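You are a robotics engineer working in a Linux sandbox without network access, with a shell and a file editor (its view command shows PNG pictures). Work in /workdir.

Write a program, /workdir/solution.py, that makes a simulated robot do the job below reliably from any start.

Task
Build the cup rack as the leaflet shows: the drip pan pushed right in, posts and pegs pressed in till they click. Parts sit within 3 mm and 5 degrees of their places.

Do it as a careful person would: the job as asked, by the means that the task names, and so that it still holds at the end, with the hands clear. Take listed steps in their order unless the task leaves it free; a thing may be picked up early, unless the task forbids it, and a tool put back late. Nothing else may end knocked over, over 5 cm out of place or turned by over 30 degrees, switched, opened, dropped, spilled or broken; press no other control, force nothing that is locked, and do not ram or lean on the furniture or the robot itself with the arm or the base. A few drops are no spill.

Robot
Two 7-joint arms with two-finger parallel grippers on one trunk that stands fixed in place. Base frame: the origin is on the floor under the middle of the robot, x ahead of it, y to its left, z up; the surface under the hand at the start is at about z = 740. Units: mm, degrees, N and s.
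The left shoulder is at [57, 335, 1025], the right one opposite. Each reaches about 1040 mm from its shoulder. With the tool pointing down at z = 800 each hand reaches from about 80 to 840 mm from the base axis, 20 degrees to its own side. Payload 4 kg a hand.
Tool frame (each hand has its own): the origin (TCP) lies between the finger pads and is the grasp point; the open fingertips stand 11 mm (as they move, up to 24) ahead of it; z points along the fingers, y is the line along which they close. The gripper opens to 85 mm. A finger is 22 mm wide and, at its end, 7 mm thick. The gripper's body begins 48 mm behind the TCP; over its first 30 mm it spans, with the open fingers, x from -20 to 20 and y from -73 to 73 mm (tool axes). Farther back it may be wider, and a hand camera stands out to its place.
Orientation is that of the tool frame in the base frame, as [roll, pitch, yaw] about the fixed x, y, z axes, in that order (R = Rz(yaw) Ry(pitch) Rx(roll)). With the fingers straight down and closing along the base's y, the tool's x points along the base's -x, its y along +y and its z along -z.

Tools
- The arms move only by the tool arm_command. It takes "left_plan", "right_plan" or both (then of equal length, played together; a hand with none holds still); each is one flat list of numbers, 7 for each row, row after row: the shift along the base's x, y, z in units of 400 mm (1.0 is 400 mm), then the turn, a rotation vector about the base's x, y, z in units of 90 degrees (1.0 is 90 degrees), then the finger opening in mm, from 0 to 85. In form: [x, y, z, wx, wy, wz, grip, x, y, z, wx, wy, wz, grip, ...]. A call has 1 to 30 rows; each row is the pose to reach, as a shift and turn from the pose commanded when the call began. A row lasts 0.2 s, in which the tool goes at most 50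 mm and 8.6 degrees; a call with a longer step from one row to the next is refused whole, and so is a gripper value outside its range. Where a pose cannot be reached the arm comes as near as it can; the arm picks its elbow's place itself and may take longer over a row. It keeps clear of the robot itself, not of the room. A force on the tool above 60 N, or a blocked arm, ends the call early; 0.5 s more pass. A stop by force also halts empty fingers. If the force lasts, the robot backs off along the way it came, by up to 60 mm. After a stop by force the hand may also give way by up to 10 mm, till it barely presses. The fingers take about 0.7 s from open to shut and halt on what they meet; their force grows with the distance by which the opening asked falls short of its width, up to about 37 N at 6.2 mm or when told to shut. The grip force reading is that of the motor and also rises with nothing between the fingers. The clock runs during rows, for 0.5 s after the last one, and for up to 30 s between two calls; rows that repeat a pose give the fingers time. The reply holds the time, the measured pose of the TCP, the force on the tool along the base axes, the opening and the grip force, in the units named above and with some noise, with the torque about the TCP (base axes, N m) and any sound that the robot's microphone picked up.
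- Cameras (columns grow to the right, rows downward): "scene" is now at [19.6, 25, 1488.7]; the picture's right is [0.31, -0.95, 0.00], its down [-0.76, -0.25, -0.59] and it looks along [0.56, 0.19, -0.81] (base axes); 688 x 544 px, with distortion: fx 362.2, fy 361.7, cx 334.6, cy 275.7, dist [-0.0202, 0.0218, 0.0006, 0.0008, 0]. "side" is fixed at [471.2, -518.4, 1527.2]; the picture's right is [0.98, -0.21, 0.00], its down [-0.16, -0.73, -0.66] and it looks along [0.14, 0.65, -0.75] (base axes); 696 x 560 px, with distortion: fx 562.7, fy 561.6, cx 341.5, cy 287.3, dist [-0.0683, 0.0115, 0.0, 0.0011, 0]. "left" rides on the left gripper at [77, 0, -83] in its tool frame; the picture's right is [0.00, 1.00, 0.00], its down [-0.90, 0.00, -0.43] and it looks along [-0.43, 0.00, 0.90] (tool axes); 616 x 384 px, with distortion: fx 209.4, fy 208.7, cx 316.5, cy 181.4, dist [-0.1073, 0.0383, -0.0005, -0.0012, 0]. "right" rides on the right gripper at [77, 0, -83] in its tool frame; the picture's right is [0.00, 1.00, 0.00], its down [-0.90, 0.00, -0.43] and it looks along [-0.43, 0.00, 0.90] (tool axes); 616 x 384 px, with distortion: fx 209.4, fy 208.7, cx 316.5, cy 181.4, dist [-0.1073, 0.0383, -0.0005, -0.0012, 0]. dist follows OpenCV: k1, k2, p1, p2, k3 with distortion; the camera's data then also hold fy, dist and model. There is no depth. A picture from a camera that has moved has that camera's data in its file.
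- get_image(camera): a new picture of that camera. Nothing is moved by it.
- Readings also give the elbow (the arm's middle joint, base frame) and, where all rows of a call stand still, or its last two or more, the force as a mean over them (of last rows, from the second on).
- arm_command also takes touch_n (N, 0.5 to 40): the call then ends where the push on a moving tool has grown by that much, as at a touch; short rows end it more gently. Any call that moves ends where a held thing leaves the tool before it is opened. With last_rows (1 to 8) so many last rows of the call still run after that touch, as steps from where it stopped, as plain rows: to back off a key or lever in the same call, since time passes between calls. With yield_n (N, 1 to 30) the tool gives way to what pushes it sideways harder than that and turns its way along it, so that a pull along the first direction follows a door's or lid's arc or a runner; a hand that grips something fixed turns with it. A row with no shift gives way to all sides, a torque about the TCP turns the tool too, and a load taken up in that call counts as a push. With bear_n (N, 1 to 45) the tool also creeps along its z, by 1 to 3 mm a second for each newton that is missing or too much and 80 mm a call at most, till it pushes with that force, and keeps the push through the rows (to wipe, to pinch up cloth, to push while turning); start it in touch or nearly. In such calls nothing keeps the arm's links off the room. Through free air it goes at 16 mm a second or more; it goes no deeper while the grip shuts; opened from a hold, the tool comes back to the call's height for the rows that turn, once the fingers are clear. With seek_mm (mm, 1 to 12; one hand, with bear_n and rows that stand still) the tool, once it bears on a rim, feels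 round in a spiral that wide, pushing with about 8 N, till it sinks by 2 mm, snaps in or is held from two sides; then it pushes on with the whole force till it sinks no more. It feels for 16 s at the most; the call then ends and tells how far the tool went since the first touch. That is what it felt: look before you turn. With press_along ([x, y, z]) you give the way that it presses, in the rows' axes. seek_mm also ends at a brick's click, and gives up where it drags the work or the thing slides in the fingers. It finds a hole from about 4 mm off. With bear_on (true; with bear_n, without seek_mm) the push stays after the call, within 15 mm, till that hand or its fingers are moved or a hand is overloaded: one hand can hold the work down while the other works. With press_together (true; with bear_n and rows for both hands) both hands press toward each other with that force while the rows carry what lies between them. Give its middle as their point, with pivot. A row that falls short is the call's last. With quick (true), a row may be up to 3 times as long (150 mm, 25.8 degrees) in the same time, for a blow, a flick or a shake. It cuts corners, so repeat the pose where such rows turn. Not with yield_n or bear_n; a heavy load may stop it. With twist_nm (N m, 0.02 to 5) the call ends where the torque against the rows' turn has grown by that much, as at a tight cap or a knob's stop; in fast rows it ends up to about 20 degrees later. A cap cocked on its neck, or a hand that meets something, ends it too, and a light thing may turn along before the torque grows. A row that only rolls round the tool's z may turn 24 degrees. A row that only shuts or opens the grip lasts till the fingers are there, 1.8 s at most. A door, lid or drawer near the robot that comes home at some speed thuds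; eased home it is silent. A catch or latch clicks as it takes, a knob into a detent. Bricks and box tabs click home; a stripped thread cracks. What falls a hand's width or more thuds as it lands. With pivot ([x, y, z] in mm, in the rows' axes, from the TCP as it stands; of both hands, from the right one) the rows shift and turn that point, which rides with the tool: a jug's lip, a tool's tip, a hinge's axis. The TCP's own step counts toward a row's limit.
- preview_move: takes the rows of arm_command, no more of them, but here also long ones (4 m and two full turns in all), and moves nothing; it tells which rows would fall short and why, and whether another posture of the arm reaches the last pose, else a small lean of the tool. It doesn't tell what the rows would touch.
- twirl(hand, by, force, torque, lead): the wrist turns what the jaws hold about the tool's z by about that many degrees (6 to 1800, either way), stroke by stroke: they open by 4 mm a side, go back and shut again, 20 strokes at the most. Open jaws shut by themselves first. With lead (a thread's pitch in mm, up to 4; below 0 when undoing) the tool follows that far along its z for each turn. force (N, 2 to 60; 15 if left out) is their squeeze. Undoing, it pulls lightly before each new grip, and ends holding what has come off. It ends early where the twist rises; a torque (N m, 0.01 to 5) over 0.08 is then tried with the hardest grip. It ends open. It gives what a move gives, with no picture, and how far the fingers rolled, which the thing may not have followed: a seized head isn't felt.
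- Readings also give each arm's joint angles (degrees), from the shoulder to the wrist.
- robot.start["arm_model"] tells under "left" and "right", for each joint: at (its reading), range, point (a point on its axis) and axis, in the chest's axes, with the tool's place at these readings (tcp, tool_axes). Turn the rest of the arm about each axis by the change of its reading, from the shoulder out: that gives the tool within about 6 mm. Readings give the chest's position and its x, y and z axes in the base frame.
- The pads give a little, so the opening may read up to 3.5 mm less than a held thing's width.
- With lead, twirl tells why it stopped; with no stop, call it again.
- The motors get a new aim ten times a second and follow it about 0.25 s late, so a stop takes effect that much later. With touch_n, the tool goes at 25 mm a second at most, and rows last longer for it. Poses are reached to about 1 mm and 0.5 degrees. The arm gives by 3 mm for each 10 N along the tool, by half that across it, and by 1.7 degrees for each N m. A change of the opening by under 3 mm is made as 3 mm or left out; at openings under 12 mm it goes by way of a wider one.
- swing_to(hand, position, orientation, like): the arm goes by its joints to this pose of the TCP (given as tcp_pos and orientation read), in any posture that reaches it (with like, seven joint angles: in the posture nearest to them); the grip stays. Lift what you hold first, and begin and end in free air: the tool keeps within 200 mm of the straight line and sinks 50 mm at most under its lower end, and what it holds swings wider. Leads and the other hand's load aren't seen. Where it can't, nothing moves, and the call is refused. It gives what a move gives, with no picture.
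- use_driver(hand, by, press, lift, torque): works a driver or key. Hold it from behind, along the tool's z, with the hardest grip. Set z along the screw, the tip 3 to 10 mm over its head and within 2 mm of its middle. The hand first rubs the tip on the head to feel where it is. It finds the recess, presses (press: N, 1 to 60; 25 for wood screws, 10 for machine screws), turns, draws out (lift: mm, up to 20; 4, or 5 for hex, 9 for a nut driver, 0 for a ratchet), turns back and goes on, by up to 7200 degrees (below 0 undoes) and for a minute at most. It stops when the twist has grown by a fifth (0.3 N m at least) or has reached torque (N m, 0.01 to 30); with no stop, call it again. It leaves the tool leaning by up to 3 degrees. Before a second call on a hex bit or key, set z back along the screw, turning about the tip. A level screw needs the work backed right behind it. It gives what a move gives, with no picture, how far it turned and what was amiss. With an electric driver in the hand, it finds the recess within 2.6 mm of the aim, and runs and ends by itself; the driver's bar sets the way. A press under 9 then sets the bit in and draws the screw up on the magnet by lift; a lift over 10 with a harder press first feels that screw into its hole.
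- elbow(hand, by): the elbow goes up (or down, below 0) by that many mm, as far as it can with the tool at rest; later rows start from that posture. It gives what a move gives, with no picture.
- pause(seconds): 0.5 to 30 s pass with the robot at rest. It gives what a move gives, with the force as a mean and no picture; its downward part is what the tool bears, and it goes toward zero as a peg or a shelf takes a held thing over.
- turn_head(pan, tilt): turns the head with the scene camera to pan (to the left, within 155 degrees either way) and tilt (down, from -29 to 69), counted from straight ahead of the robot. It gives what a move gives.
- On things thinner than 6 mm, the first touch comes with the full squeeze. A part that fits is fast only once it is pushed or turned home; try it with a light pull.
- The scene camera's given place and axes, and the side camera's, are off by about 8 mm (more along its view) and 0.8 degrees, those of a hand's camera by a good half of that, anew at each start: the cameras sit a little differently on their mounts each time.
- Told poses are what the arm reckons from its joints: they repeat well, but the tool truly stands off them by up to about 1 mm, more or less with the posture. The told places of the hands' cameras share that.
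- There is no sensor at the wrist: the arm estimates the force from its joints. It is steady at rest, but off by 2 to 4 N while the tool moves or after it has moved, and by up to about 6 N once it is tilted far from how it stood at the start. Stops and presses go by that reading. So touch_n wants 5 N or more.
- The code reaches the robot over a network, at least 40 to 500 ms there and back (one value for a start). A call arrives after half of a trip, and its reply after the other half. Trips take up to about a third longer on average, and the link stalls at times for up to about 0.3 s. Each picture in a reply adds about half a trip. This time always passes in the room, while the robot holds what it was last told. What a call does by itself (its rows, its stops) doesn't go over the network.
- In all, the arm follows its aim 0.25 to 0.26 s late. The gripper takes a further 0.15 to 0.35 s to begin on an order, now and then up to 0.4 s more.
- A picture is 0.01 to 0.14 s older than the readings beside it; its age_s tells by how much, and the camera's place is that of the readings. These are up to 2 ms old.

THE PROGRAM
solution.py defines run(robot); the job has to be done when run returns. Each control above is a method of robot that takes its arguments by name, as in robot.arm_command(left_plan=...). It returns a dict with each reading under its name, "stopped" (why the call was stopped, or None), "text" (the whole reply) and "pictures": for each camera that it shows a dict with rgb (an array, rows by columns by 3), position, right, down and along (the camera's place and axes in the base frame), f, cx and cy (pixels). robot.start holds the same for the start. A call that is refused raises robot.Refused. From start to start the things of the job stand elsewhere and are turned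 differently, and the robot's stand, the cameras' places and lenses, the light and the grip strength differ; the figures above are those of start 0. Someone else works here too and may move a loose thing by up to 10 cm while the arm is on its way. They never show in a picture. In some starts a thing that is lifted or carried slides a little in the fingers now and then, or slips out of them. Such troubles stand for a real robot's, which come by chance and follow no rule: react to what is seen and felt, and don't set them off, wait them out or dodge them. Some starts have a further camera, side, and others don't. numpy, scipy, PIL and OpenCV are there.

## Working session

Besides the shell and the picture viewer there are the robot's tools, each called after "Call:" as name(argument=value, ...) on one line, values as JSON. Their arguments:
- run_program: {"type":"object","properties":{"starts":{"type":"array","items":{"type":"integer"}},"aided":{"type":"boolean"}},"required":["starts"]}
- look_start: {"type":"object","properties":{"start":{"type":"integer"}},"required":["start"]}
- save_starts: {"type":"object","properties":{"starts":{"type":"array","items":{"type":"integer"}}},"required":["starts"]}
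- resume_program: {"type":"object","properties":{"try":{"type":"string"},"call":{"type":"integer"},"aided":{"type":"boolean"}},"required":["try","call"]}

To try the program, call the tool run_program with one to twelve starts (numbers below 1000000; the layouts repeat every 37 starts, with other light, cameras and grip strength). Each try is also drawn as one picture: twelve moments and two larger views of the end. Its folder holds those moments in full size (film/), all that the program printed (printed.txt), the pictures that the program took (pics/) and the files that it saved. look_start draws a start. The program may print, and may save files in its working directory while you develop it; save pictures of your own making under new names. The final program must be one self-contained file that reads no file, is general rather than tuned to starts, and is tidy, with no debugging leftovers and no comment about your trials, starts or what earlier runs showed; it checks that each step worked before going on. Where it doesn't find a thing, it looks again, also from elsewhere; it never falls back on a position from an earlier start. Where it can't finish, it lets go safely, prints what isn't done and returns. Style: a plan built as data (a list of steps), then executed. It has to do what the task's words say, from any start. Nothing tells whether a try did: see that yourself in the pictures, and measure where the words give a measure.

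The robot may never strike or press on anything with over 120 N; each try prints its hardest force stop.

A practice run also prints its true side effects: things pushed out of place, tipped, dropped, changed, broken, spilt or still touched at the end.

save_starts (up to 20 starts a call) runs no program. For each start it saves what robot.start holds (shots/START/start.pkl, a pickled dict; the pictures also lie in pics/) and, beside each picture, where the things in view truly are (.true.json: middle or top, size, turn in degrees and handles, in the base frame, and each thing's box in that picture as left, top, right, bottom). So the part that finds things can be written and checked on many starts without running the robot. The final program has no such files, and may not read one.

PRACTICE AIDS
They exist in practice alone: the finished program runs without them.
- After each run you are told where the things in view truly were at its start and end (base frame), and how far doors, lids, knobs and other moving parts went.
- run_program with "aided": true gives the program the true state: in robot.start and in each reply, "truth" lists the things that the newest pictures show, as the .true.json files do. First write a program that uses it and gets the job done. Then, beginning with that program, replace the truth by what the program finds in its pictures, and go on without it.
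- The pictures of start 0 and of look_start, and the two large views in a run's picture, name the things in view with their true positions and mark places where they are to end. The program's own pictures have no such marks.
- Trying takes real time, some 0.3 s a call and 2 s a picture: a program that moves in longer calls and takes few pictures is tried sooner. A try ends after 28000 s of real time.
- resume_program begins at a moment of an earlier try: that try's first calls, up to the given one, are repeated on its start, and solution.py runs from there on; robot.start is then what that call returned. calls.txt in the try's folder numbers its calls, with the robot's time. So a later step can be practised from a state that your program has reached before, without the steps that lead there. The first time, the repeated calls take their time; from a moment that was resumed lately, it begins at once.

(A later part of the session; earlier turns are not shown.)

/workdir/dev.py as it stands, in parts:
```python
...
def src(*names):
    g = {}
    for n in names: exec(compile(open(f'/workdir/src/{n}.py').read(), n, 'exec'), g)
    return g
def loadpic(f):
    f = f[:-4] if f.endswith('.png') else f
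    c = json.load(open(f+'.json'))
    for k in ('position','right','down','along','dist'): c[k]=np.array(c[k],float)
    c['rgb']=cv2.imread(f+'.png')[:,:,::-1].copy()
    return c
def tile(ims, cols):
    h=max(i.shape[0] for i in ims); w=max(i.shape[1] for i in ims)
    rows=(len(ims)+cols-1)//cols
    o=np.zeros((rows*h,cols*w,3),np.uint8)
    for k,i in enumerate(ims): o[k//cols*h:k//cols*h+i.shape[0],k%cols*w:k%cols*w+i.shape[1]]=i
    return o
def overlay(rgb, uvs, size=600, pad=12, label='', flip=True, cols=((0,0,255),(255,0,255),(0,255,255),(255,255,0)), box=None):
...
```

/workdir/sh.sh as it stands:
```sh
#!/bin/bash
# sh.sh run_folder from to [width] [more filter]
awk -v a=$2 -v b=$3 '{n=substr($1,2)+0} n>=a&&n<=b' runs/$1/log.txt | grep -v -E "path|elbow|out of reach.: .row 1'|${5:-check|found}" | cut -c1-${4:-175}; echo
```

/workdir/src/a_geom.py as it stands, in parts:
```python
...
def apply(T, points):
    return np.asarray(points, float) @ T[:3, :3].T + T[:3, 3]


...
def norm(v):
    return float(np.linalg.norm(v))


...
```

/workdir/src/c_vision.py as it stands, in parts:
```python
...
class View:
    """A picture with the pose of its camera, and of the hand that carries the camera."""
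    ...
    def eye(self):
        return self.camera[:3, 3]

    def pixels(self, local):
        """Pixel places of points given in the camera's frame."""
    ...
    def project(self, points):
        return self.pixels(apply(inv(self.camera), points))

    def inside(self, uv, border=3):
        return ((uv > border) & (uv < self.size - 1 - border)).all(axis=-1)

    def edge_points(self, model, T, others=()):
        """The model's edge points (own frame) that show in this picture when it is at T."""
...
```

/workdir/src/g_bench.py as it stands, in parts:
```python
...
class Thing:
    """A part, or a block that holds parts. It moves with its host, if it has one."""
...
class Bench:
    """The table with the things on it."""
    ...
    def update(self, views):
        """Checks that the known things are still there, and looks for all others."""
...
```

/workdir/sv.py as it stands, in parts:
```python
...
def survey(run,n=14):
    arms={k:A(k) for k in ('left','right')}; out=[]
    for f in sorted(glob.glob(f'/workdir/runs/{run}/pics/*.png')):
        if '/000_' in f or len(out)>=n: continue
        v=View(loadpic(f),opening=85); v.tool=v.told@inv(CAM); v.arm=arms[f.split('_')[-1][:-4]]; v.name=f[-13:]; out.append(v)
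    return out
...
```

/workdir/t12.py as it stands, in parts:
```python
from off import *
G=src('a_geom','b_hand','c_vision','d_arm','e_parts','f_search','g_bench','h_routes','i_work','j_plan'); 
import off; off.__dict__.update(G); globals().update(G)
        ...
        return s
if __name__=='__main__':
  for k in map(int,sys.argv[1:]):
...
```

```bash
cd /workdir && ./sh.sh 013_start0 266 290 150 "check|found|travel|vantage"; ./sh.sh 013_start2 415 432 150 "check|found|travel|vantage|locate|measure"; grep -h -E "seated peg|enter" runs/013_start{8,12}/log.txt | tail -32 | cut -c1-90 | grep -B1 "seated peg" | grep -v "^--"
```

```text
#266 471s locate peg 0.67 [-2.1 1.3 -0.0 -0.0 -0.0 -0.1]
#268 475s lower [0.6 0.5 0.4] [-0.5 -0.8 1.8]
#269 477s grip 13.00 [0.1 -2.3 4.2] 37.20
#271 478s hold peg 0.48 [0.0 -0.1 0.0 0.3 1.0 -0.0] 0.52 [3.8 -0.5 -0.9] [0.3 3.4 0.0] 13.00
#271 478s       true-est [2.6 -0.7 0.7] tilt 93/92.0
#273 483s hold peg 0.43 [0.0 0.0 0.0 0.0 0.2 0.0] 0.49 [2.9 -0.4 -2.7] [0.2 0.8 0.3] 13.00
#273 483s       true-est [0.5 -1.6 0.9] tilt 1/0.4
#273 483s locate upper tier 0.64 [-0.3 2.1 -0.0 -0.0 -0.0 0.1]
#273 483s   measure upper tier 0.73 0 [0.2 -0.0 -0.0 0.4 0.2 -0.0]
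#274 485s lower [0.6 -0.5 0.6] [-2.7 -0.3 3.0]
#275 485s hold peg 0.43 [0.0 -0.0 0.0 0.1 -0.2 -0.0] 0.51 [7.1 -0.4 -6.0] [0.3 3.8 0.1] 13.00
#275 485s       true-est [0.9 -1.8 1.1] tilt 2/1.0
#275 485s locate upper tier 0.62 [0.1 -0.2 -0.0 0.0 0.0 -0.0]
#275 485s   measure upper tier 0.71 0 [0.1 -0.1 -0.0 0.1 0.0 -0.1]
#277 488s lower [-0.3 -0.1 -3.4] [-3.4 0.0 6.7]
#277 488s enter 3.37 [-0.3 -0.1 -3.4] [-3.4 0.0 6.7] False
#280 491s locate upper tier 0.62 [-0.1 -0.0 -0.0 0.0 0.0 -0.1]
#280 491s   measure upper tier 0.67 0 [0.1 0.1 -0.0 0.1 0.1 0.0]
#280 491s   measure peg 0.43 0 [-0.1 -0.0 0.9 0.1 0.0 0.0]
#280 491s seated peg 0.43 [-0.0 -0.1 0.9] 0.10
#280 491s leg peg 0.00 left [0.0 0.0 58.5] 0.79 0
#285 502s locate peg 0.69 [0.2 -1.5 0.0 -0.0 0.0 0.1]
#285 502s   measure peg 0.50 0 [-0.9 -0.2 3.7 -0.2 0.0 -0.0]
#287 506s lower [0.1 0.4 0.1] [-1.8 -0.3 -0.1]
#288 507s grip 0.00 [-0.9 0.9 -0.1] 29.90
#290 510s SETBACK the fingers do not get hold of the peg

#415 884s lower [0.5 0.6 0.3] [-0.1 3.2 0.5]
#416 884s hold peg 0.65 [0.0 -0.0 0.0 0.0 -0.1 -0.0] 0.67 [-0.4 -0.1 0.3] [0.1 -1.2 -0.1] 12.80
#416 884s       true-est [0.3 0.3 -0.1] tilt 2/0.2
#418 888s   ! stopped in row 4 (left hand): touch 
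#418 888s lower [-0.4 -0.1 -9.4] [-0.5 4.5 -1.5]
#419 889s   ! stopped in row 3 (left hand): touch 
#419 889s lower [0.1 -0.1 -9.4] [-1.3 4.8 1.1]
#419 889s enter 9.43 [0.1 -0.1 -9.4] [-1.3 4.8 1.1] False
#421 892s lower [0.1 -0.2 0.1] [-1.0 3.7 -1.0]
#422 892s hold peg 0.67 [0.0 0.0 0.0 0.0 0.1 -0.0] 0.67 [0.0 -0.0 -0.1] [0.0 -0.5 -0.1] 12.80
#422 892s       true-est [-0.4 1.1 0.1] tilt 3/0.1
#424 895s   ! stopped in row 5 (left hand): touch 
#424 895s lower [-0.5 -0.5 -9.3] [1.1 2.0 -0.4]
#425 897s   ! stopped in row 3 (left hand): touch 
#425 897s lower [-0.1 0.8 -9.5] [-0.5 2.3 0.1]
#425 897s enter 9.45 [-0.1 0.8 -9.5] [-0.5 2.3 0.1] False
#427 899s lower [0.2 0.2 0.5] [0.1 2.5 -2.7]
#428 899s hold peg 0.62 [-0.0 0.0 -0.0 -0.0 0.2 -0.0] 0.64 [0.5 0.0 -0.9] [-0.0 -0.0 -0.1] 12.80
#428 899s       true-est [-0.4 1.4 0.4] tilt 5/0.4
#430 903s   ! stopped in row 5 (left hand): touch 
#430 903s lower [-0.1 0.1 -9.0] [1.2 1.8 1.2]
#431 905s   ! stopped in row 4 (left hand): touch 
#431 905s lower [0.3 -0.7 -9.4] [2.2 2.4 3.1]
#431 905s enter 9.42 [0.3 -0.7 -9.4] [2.2 2.4 3.1] False
#432 906s SETBACK the peg does not go in

#249 499s enter 1.89 [-0.5 -0.0 -1.9] [0.4 0.4 5.1] False
#252 502s seated peg 0.64 [-0.2 -0.2 6.4] 0.07
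#263 520s seated peg 0.66 [-0.1 -0.0 -0.0] 0.31
#281 564s enter 0.92 [-0.3 -0.3 -0.9] [0.8 -0.8 5.0] False
#284 566s seated peg 0.59 [-0.1 0.0 7.2] 0.01
#298 593s seated peg 0.65 [0.3 -0.0 -0.0] 0.29
#329 655s enter 2.16 [-0.4 0.5 -2.2] [-0.1 0.8 4.6] False
#332 658s seated peg 0.54 [-0.2 0.4 7.1] 0.13
#346 686s seated peg 0.69 [-0.2 -0.3 -0.0] 0.12
#309 656s enter 1.57 [0.4 0.4 -1.6] [0.0 -1.7 1.4] False
#312 659s seated peg 0.64 [0.1 0.1 6.2] 0.27
#324 683s seated peg 0.65 [-0.4 0.2 0.0] 0.06
#338 713s enter 1.46 [-0.2 0.7 -1.5] [-0.2 -1.5 3.0] False
#341 717s seated peg 0.63 [0.1 -0.1 6.4] 0.04
#352 739s seated peg 0.71 [-0.5 0.0 0.0] 0.21
#370 784s enter 2.00 [0.6 0.5 -2.0] [-1.6 0.6 4.4] False
#373 788s seated peg 0.65 [-0.3 -0.3 7.0] 0.08
#386 819s seated peg 0.68 [0.0 -0.0 -0.0] 0.35
```

```bash
cd /workdir && cat > rf.py <<'E'
"""rf.py RUN call[,call..] [size] : overlay of the best fit of each member kind made after those calls (red before, yellow after)"""
from dev import *
G=src('a_geom','b_hand','c_vision','d_arm','e_parts','f_search','g_bench'); globals().update(G)
def fits(run):
    f=open(f'runs/{run}/fits.pkl','rb'); out=[]
    while True:
        try: out.append(pickle.load(f))
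        except EOFError: return out
def picfiles(run): return [p for p in sorted(glob.glob(f'runs/{run}/pics/*.png'),key=lambda p:int(p.split('/')[-1].split('_')[0])) if '/000_' not in p]
def load(run,d):
    pics=picfiles(run)
    m=lambda L:[(G[n].model,T) for n,T in L if n]
    vs=[]
    for n,cam,tool,op,ld in d['views']:
        v=View(loadpic(pics[n]),tool,op); v.camera=cam; v.load=m(ld); vs.append(v)
    return m(d['members']),vs,m(d['others'])
def draw(v,members,motion,others,label,size=620):
    uv=[np.vstack([v.project(apply(M@T,v.edge_points(m,M@T,[(a,M@U) for a,U in members if U is not T]+others)[0])) for m,T in members]) for M in (np.eye(4),motion)]
    if not len(uv[1]): return overlay(v.rgb,[],size,label=label,box=[(0,0),(616,384)])
    return overlay(v.rgb,uv,size,25,label,cols=((0,0,255),(0,255,255)))
class _A: pass
def bench_at(run,call=None):
    """bench and views of the first survey update at or after this call"""
    ns=sorted(int(f.split('bench')[-1][:-4]) for f in glob.glob(f'runs/{run}/bench*.pkl')); n=ns[-1] if call is None else min(k for k in ns if k>=call)
    ths,top,clutter,vs=pickle.load(open(f'runs/{run}/bench{n}.pkl','rb')); KINDS={k.name:k for k in G.values() if isinstance(k,Kind)}
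    b=Bench(); b.top,b.clutter=top,clutter; b.things=[Thing(KINDS[k],T) for k,T,h in ths]
    for t,(k,T,h) in zip(b.things,ths): t.host=b.things[h] if h is not None else None
    pics=picfiles(run); arms={}; views=[]
    for num,name,cam,tool,op,wood in vs:
        v=View(loadpic(pics[num]),tool,op); v.camera=cam; v.arm=arms.setdefault(name,_A()); v.arm.wood=wood; v.arm.name=name; v.number=num; views.append(v)
    return b,views
def crops(views,point,r=120,size=330,things=()):
    ims=[]
    for v in views:
        loc=apply(inv(v.camera),point); uv=v.pixels(loc)
        if loc[2]<20 or not v.inside(uv,10): continue
        px=r*v.focal[0]/loc[2]; k=size/(2*px); M=np.array([[k,0,size/2-k*uv[0]],[0,k,size/2-k*uv[1]]])
        im=cv2.warpAffine(v.rgb[:,:,::-1],M,(size,size),flags=cv2.INTER_CUBIC)
        for m,T in things:
            for q in v.project(apply(T,v.edge_points(m,T)[0]))@M[:,:2].T+M[:,2]: cv2.circle(im,tuple(map(int,q)),1,(0,255,255),-1)
        cv2.putText(im,str(v.number),(3,14),0,.5,(0,255,255),1); ims.append((norm(loc),im))
    return [im for _,im in sorted(ims,key=lambda e:e[0])]
if __name__=='__main__':
    ims=[]; args=sys.argv[1:]; size=int(args.pop()) if len(args)%2 else 420
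    for run,calls in zip(args[::2],args[1::2]):
        best={}
        for d in fits(run):
            key=(d['call'],d['members'][0][0])
            if d['call'] in map(int,calls.split(',')) and (key not in best or d['score']>best[key]['score']): best[key]=d
        for d in best.values():
            me,vs,ot=load(run,d); ims.append(draw(vs[-1],me,d['motion'],ot,f"#{d['call']} {d['members'][0][0]} {d['score']:.2f}",size))
    cv2.imwrite('v/a.png',tile(ims,3 if len(ims)>4 else 2))
E
python3 rf.py 013_start0 271,275,280,285
```

```text
(no output)
```

View /workdir/v/a.png

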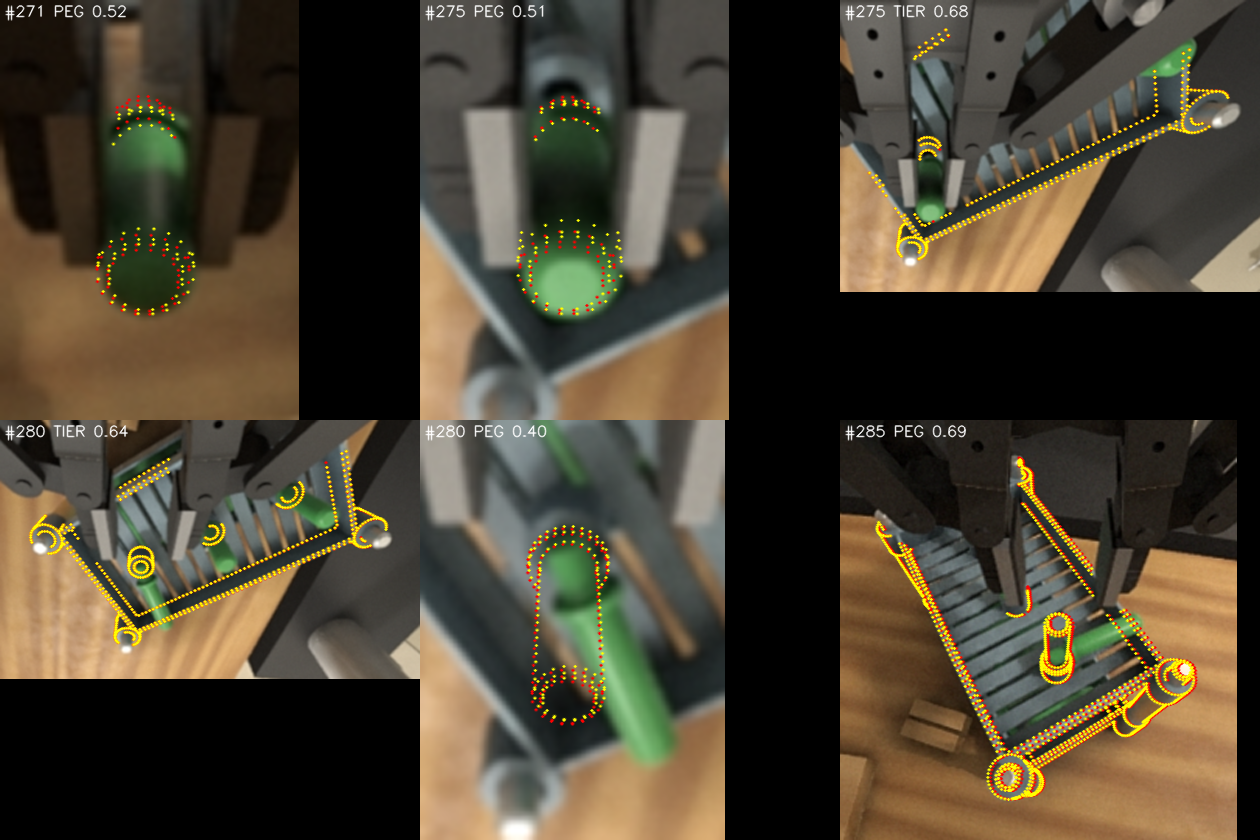

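```bash
cd /workdir && ls && wc -l src/*.py && cat src/a_geom.py src/b_hand.py
```

```text
ba.py
ba2.py
benches
cal007.pkl
cams0.pkl
dev.py
dims.py
ed.py
geo.py
kin0.py
lg.sh
lib0.py
mk.sh
off.py
par.pkl
pics
pm.py
prog.py
rf.py
runs
sh.sh
shots
show.py
solution.py
src
src_old
start0
sv.py
t1.py
t10.py
t11.py
t12.py
t13.py
t14.py
t2.py
t3.py
t4.py
t5.py
t6.py
t7.py
t8.py
t9.py
tab.py
v
x_dev.py
x_survey.py
  196 src/a_geom.py
   41 src/b_hand.py
  169 src/c_vision.py
  181 src/d_arm.py
  185 src/e_parts.py
  158 src/f_search.py
  216 src/g_bench.py
  235 src/h_routes.py
  374 src/i_work.py
   51 src/j_plan.py
 1806 total
import collections
import copy
import functools

import cv2
import numpy as np
from numpy.linalg import inv
from scipy.sparse import coo_matrix
from scipy.sparse.csgraph import dijkstra
from scipy.spatial import ConvexHull, KDTree
from scipy.spatial.transform import Rotation

# ----------------------------------------------------------------------------
# Poses (4 x 4 matrices; mm and degrees)
# ----------------------------------------------------------------------------


def pose(shift=(0, 0, 0), turn=(0, 0, 0)):
    """The pose with this origin and this rotation vector."""
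    T = np.eye(4)
    T[:3, :3] = cv2.Rodrigues(np.radians(np.asarray(turn, float)))[0]
    T[:3, 3] = shift
    return T


def at(x=0, y=0, z=0, yaw=0):
    return pose((x, y, z), (0, 0, yaw))


def apply(T, points):
    return np.asarray(points, float) @ T[:3, :3].T + T[:3, 3]


def turn_of(T):
    return Rotation.from_matrix(T[:3, :3]).as_rotvec(degrees=True)


def yaw_of(T):
    return np.degrees(np.arctan2(T[1, 0], T[0, 0]))


def wrap(angle):
    return (angle + 180) % 360 - 180


def norm(v):
    return float(np.linalg.norm(v))


def unit(v):
    v = np.asarray(v, float)
    return v / np.maximum(np.linalg.norm(v, axis=-1, keepdims=True), 1e-9)


def shifted(T, shift):
    """The same pose, moved along the base axes."""
    return pose(shift) @ T


def turned(T, turn, about=None):
    """The same pose, turned about base axes through a point (its origin by default)."""
    about = T[:3, 3] if about is None else np.asarray(about, float)
    return pose(about, turn) @ pose(-about) @ T


def gap(A, B):
    """Distance and angle between two poses."""
    return norm(A[:3, 3] - B[:3, 3]), norm(turn_of(inv(A) @ B))


# ----------------------------------------------------------------------------
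# Solid models: unions of convex pieces, with the edges that a camera can see
# ----------------------------------------------------------------------------


class Piece:
    """A convex solid. `lines` are its straight edges, `rings` its round ones."""

    def __init__(self, corners, lines=(), rings=(), side=None):
        self.corners = np.array(corners, float)
        self.lines, self.rings, self.side = list(lines), list(rings), side


def prism(outline, axis, low, high):
    """A convex outline, drawn out along an axis (0, 1, 2) from low to high."""
    ends = [np.insert(np.array(outline, float), axis, level, axis=1) for level in (low, high)]
    lines = [(e[i - 1], e[i]) for e in ends for i in range(len(e))] + list(zip(*ends))
    return Piece(np.vstack(ends), lines)


def box(x, y, z):
    return prism([(x[0], y[0]), (x[1], y[0]), (x[1], y[1]), (x[0], y[1])], 2, *z)


def rod(radius, z, x=0, y=0, bore=None):
    """An upright cylinder, with the mouth of a bore in its top if given."""
    a = np.linspace(0, 2 * np.pi, 16, endpoint=False)
    corners = [(x + radius * np.cos(t), y + radius * np.sin(t), level) for level in z for t in a]
    rings = [(x, y, level, radius) for level in z]
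    if bore:
        rings.append((x, y, z[1], bore))
    return Piece(corners, rings=rings, side=(x, y, z[0], z[1], radius))


class Model:
    def __init__(self, pieces, spacing=4.0):
        self.pieces = pieces
        self.corners = np.vstack([p.corners for p in pieces])
        planes = [np.unique(ConvexHull(p.corners).equations.round(6), axis=0) for p in pieces]
        self.planes = np.vstack(planes)
        self.first = np.cumsum([0] + [len(p) for p in planes[:-1]])
        self.spacing = spacing
        self.points, self.tangents = self._edges()
        self.sides = self._sides()
        self.low, self.high = self.corners.min(axis=0), self.corners.max(axis=0)
        self.middle, self.radius = (self.low + self.high) / 2, norm(self.high - self.low) / 2

    def _along(self, length):
        n = max(1, round(length / self.spacing))
        return (np.arange(n) + 0.5) / n

    def _edges(self):
        points, tangents = [np.zeros((0, 3))], [np.zeros((0, 3))]
        for piece in self.pieces:
            for a, b in piece.lines:
                if norm(b - a) > 3.5:
                    t = self._along(norm(b - a))
                    points.append(a + t[:, None] * (b - a))
                    tangents.append(np.tile(unit(b - a), (len(t), 1)))
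        points, tangents = np.vstack(points), np.vstack(tangents)
        # A seam between flush pieces has solid on exactly half of its sides, or on all.
        u = unit(np.cross(tangents, [0.31, 0.52, 0.79]))
        v = np.cross(tangents, u)
        around = np.linspace(0, 2 * np.pi, 16, endpoint=False)
        solid = np.mean([self.depth(points + 0.3 * (np.cos(a) * u + np.sin(a) * v)) > 0
                         for a in around], axis=0)
        real = (solid < 0.47) | ((solid > 0.6) & (solid < 0.9))
        points, tangents = [points[real]], [tangents[real]]
        for piece in self.pieces:
            for x, y, z, r in piece.rings:
                a = 2 * np.pi * self._along(4 * np.pi * r)
                points.append(np.c_[x + r * np.cos(a), y + r * np.sin(a), z + 0 * a])
                tangents.append(np.c_[-np.sin(a), np.cos(a), 0 * a])
        return np.vstack(points), np.vstack(tangents)

    def _sides(self):
        rows = [(x, y, z0 + t * (z1 - z0), r)
                for x, y, z0, z1, r in (p.side for p in self.pieces if p.side)
                for t in self._along(1.5 * abs(z1 - z0)) if abs(z1 - z0) > 3.5]
        return np.array(rows).reshape(-1, 4)

    def depth(self, points):
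        """How far inside the solid each point is (below zero: at least that far outside)."""
        d = points @ self.planes[:, :3].T + self.planes[:, 3]
        return -np.maximum.reduceat(d, self.first, axis=1).min(axis=1)

    def clearance(self, points, enough=25.0):
        """About how far the nearest of the points is from the solid."""
        near = points[((points > self.low - enough) & (points < self.high + enough)).all(axis=1)]
        return min(enough, -self.depth(near).max()) if len(near) else enough

    def hides(self, eye, points, margin=-0.25):
        """Which of the points the solid, grown by margin, hides from the eye."""
        hidden = np.linalg.norm(np.cross(unit(points - eye), self.middle - eye), axis=1) < self.radius + 4
        normals = self.planes[:, :3].astype(np.float32)
        start = (normals @ eye + self.planes[:, 3] - margin).astype(np.float32)
        rate = (points[hidden] - eye).astype(np.float32) @ normals.T
        rate[np.abs(rate) < 1e-6] = 1e-6
        t = -start / rate
        enter = np.maximum.reduceat(np.where(rate < 0, t, 0), self.first, axis=1)
        leave = np.minimum.reduceat(np.where(rate > 0, t, 1), self.first, axis=1)
        hidden[hidden] = (np.maximum(enter, 0) < np.minimum(leave, 1)).any(axis=1)
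        return hidden

    def skin(self):
        """Points a few millimetres apart all over the solid."""
        points = [self.corners, self.points]
        for piece in self.pieces:
            for a, b, c in piece.corners[ConvexHull(piece.corners).simplices]:
                n = int(max(norm(a - b), norm(b - c), norm(c - a)) / 7) + 1
                i, j = np.triu_indices(n + 1)
                points.append(a + np.outer(i / n, b - a) + np.outer(1 - j / n, c - a))
        points = np.vstack(points)
        return points[np.unique((points / 6).round(), axis=0, return_index=True)[1]]

    def outline(self, eye):
        """All edge points with their tangents, the flanks of the cylinders included."""
        centre, r = self.sides[:, :3], self.sides[:, 3:]
        to_eye = (eye - centre) * [1, 1, 0]
        cos = np.clip(r / np.maximum(np.linalg.norm(to_eye, axis=1, keepdims=True), 1e-6), 0, 1)
        u = unit(to_eye)
        v = np.cross([0, 0, 1], u) * np.sqrt(1 - cos ** 2)
        flanks = np.vstack([centre + r * (u * cos + v), centre + r * (u * cos - v)])
        return (np.vstack([self.points, flanks]),
                np.vstack([self.tangents, np.tile([0, 0, 1.0], (len(flanks), 1))]))

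# ----------------------------------------------------------------------------
# The gripper (tool frame)
# ----------------------------------------------------------------------------

FULL_OPENING = 85.0
DOWN = np.diag([-1.0, 1.0, -1.0, 1.0])      # fingers down, the camera on the robot's side


def tip_reach(opening):
    """How far the fingertips stand ahead of the TCP; they swing forward as they shut."""
    return np.sqrt(57.5 ** 2 - (opening / 2 - 5.7) ** 2) - 33.0


@functools.lru_cache(maxsize=None)
def _fingers_model(opening):
    half, tip = opening / 2, tip_reach(opening)
    pieces = [rod(38, (-140, -76)), box((-20, 20), (-32, 32), (-100, -63))]
    for s in (1, -1):
        pad = [(half, tip), (half + 7.5, tip), (half + 12, tip - 8), (half + 13, tip - 38), (half, tip - 38)]
        knuckle = [(half + 1, tip - 38), (half + 13, tip - 34), (half + 32, tip - 46), (half + 32, tip - 57),
                   (half + 1, tip - 50)]
        inner = [(half + 1, tip - 42), (half + 13, tip - 42), (20, -80), (7, -80)]
        outer = [(half + 20, tip - 50), (half + 32, tip - 50), (64 + 0.2 * half, -66 - 0.45 * half),
                 (46 + 0.2 * half, -78 - 0.35 * half)]
        for outline, width in ((pad, 11), (knuckle, 13.5), (inner, 19.5), (outer, 13.5)):
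            pieces.append(prism([(s * y, z) for y, z in outline], 0, -width, width))
    return Model(pieces)


def fingers_model(opening):
    return _fingers_model(2 * round(opening / 2))


@functools.lru_cache(maxsize=None)
def hand_model(opening):
    """The whole hand with its camera and the wrist."""
    return Model(fingers_model(opening).pieces + [
        box((-17, 17), (-20, 20), (-80, -48)), box((62, 99), (-15, 15), (-116, -83)),
        box((-55, -31), (-15, 15), (-122, -82)), box((30, 80), (-48, 48), (-175, -145)),
        box((-42, 42), (-42, 42), (-355, -140))], spacing=12)
```

```bash
cd /workdir && cat src/c_vision.py
```

```text
# ----------------------------------------------------------------------------
# Pictures, and fitting models to their edges
# ----------------------------------------------------------------------------


class View:
    """A picture with the pose of its camera, and of the hand that carries the camera."""

    def __init__(self, picture, tool=None, opening=None):
        self.rgb = np.ascontiguousarray(picture["rgb"][:, :, :3])
        self.size = np.array(self.rgb.shape[1::-1])
        self.focal = np.array([picture["f"], picture.get("fy", picture["f"])], float)
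        self.centre = np.array([picture["cx"], picture["cy"]], float)
        self.lens = np.array([[self.focal[0], 0, self.centre[0]], [0, self.focal[1], self.centre[1]], [0, 0, 1]])
        self.dist = np.array(picture.get("dist", np.zeros(5)), float)
        self.told = np.eye(4)
        axes = np.array([picture["right"], picture["down"], picture["along"]], float).T
        self.told[:3, :3] = Rotation.from_matrix(axes).as_matrix()
        self.told[:3, 3] = picture["position"]
        self.camera = self.told
        self.tool, self.opening = tool, opening
        self.tone = cv2.GaussianBlur(self.rgb.astype(np.float32), (0, 0), 0.5)

    @property
    def eye(self):
        return self.camera[:3, 3]

    def pixels(self, local):
        """Pixel places of points given in the camera's frame."""
        z = np.maximum(local[..., 2], 1.0)
        x, y = local[..., 0] / z, local[..., 1] / z
        k1, k2, p1, p2, k3 = self.dist
        r2 = np.minimum(x * x + y * y, 6.0)
        radial = 1 + r2 * (k1 + r2 * (k2 + r2 * k3))
        u = x * radial + 2 * p1 * x * y + p2 * (r2 + 2 * x * x)
        v = y * radial + 2 * p2 * x * y + p1 * (r2 + 2 * y * y)
        return np.stack([u, v], axis=-1) * self.focal + self.centre

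    def project(self, points):
        return self.pixels(apply(inv(self.camera), points))

    def inside(self, uv, border=3):
        return ((uv > border) & (uv < self.size - 1 - border)).all(axis=-1)

    def edge_points(self, model, T, others=()):
        """The model's edge points (own frame) that show in this picture when it is at T."""
        eye = apply(inv(T), self.eye)
        points, tangents = model.outline(eye)
        local = apply(inv(self.camera) @ T, points)
        keep = (local[:, 2] > 15) & self.inside(self.pixels(local))
        points, tangents = points[keep], tangents[keep]
        blockers = [(model, T, -0.25)] + [(m, U, 0.3) for m, U in others]
        if self.tool is not None:
            blockers.append((fingers_model(self.opening), self.tool, 1.0))
        for blocker, U, margin in blockers:
            keep = ~blocker.hides(apply(inv(U), self.eye), apply(inv(U) @ T, points), margin)
            points, tangents = points[keep], tangents[keep]
        return points, tangents

    def edges_near(self, uv, along, reach):
        """Places (pixels across the edge) and strengths of the best edges near each point."""
        across = along[:, ::-1] * [-1, 1]
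        steps = np.arange(-reach - 1, reach + 1.01, 0.5)
        profile = 0
        for slide in (-1.0, 0.0, 1.0):
            grid = (uv + slide * along)[:, None] + steps[None, :, None] * across[:, None]
            profile = profile + cv2.remap(self.tone, grid.astype(np.float32), None,
                                          cv2.INTER_CUBIC, borderMode=cv2.BORDER_REPLICATE)
        slope = (profile[:, 2:] - profile[:, :-2]) / 3
        grey = slope.mean(axis=2)
        g = np.sqrt(grey ** 2 + 3 * ((slope - grey[..., None]) ** 2).sum(axis=2))
        left, mid, right = g[:, :-2], g[:, 1:-1], g[:, 2:]
        level = profile[:, 2:-2].mean(axis=2) / 3 + 25
        peak = np.where((mid > left) & (mid >= right), mid / level, 0)
        place = steps[2:-2] + 0.25 * (left - right) / np.minimum(left - 2 * mid + right, -1e-9)
        best = np.argsort(-peak, axis=1)[:, :4]
        peak, place = np.take_along_axis(peak, best, 1), np.take_along_axis(place, best, 1)
        strength = peak ** 2 / (peak ** 2 + EDGE_CONTRAST ** 2)
        return np.where(peak > 0, place, 0), strength, across


EDGE_CONTRAST = 0.045


class Match:
    """A model's visible edge points in one picture, with the picture's edges near them."""

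    def __init__(self, view, model, T, reach, others=()):
        self.view = view
        points, tangents = view.edge_points(model, T, others)
        uv = view.project(apply(T, points))
        step = view.project(apply(T, points + 0.5 * tangents)) - uv
        length = np.linalg.norm(step, axis=1)
        keep = length > 0.04
        self.points, self.uv = points[keep], uv[keep]
        self.weight = np.minimum(1.0, length[keep] * model.spacing * 0.7)
        self.place, self.strength = np.zeros((2, 0, 4))
        self.across = np.zeros((0, 2))
        if keep.any():
            self.place, self.strength, self.across = view.edges_near(self.uv, unit(step[keep]), reach)

    def offsets(self, in_camera):
        """How far each point has moved across its edge with the model at this pose."""
        return ((self.view.pixels(apply(in_camera, self.points)) - self.uv) * self.across).sum(axis=1)

    def pull(self, offsets, width):
        """Where each point is drawn to, relative to its present place, and how strongly."""
        miss = self.place - offsets[:, None]
        like = self.strength * np.exp(-0.5 * (miss / width) ** 2)
        total = like.sum(axis=1)
        return (like * miss).sum(axis=1) / (total + 1e-9), self.weight * total / (total + 0.15)

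    def support(self, offsets, width=0.9):
        miss = self.place - offsets[:, None]
        return (self.strength * np.exp(-0.5 * (miss / width) ** 2)).max(axis=1, initial=0)


def adjust(scene, spread, reaches, others=()):
    """Finds the parameters at which models lie on the pictures' edges.

    scene(x) lists (view, camera pose, model, model pose); spread is what is known of x
    beforehand (zero mean). Gives x, its covariance and the share of edges that were found.
    """
    spread = np.asarray(spread, float)
    x = np.zeros(len(spread))

    def in_cameras(x):
        return [inv(camera) @ T for _, camera, _, T in scene(x)]

    for reach in reaches:
        matches, shown = [], scene(x)
        for view, camera, model, T in shown:
            view.camera = camera
            fellows = [(m, U) for v, _, m, U in shown if v is view and U is not T]
            matches.append(Match(view, model, T, reach, fellows + list(others)))
        before = np.concatenate([m.offsets(U) for m, U in zip(matches, in_cameras(x))])
        rates = np.array([np.concatenate([m.offsets(U) for m, U in zip(matches, in_cameras(x + 0.05 * e))])
                          - before for e in np.eye(len(x))]).T / 0.05
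        cuts = np.cumsum([len(m.points) for m in matches])[:-1]
        change = np.zeros(len(x))
        for width in np.maximum(0.55, reach * np.array([0.6, 0.6, 0.45, 0.45, 0.35, 0.35, 0.3])):
            pulls = [m.pull(o, width) for m, o in zip(matches, np.split(rates @ change, cuts))]
            miss, weight = (np.concatenate(column) for column in zip(*pulls))
            information = (rates.T * weight) @ rates + np.diag(spread ** -2)
            change += np.linalg.solve(information, rates.T @ (weight * miss) - (x + change) / spread ** 2)
        x += change
    support = np.concatenate([m.support(o) for m, o in zip(matches, np.split(rates @ change, cuts))])
    weight = np.concatenate([m.weight for m in matches])
    return x, np.linalg.inv(information), float(support @ weight / (weight.sum() + 8))


class Fit:
    """Models that move as one, fitted to pictures from a first guess.

    members and others (which may hide them) are lists of (model, pose). spread says how far
    the guess may be off along and about the axes of frame. `motion` leads from it to the fit.
    """

    def __init__(self, members, views, frame, spread, reaches=(5, 3, 2, 2), others=()):
        back = inv(frame)

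        def scene(x):
            motion = frame @ pose(x[:3], x[3:]) @ back
            return [(view, view.camera, model, motion @ T) for view in views for model, T in members]

        self.change, covariance, self.score = adjust(scene, spread, reaches, others)
        self.motion = frame @ pose(self.change[:3], self.change[3:]) @ back
        self.pose, self.error = self.motion @ members[0][1], np.sqrt(np.diag(covariance))
```

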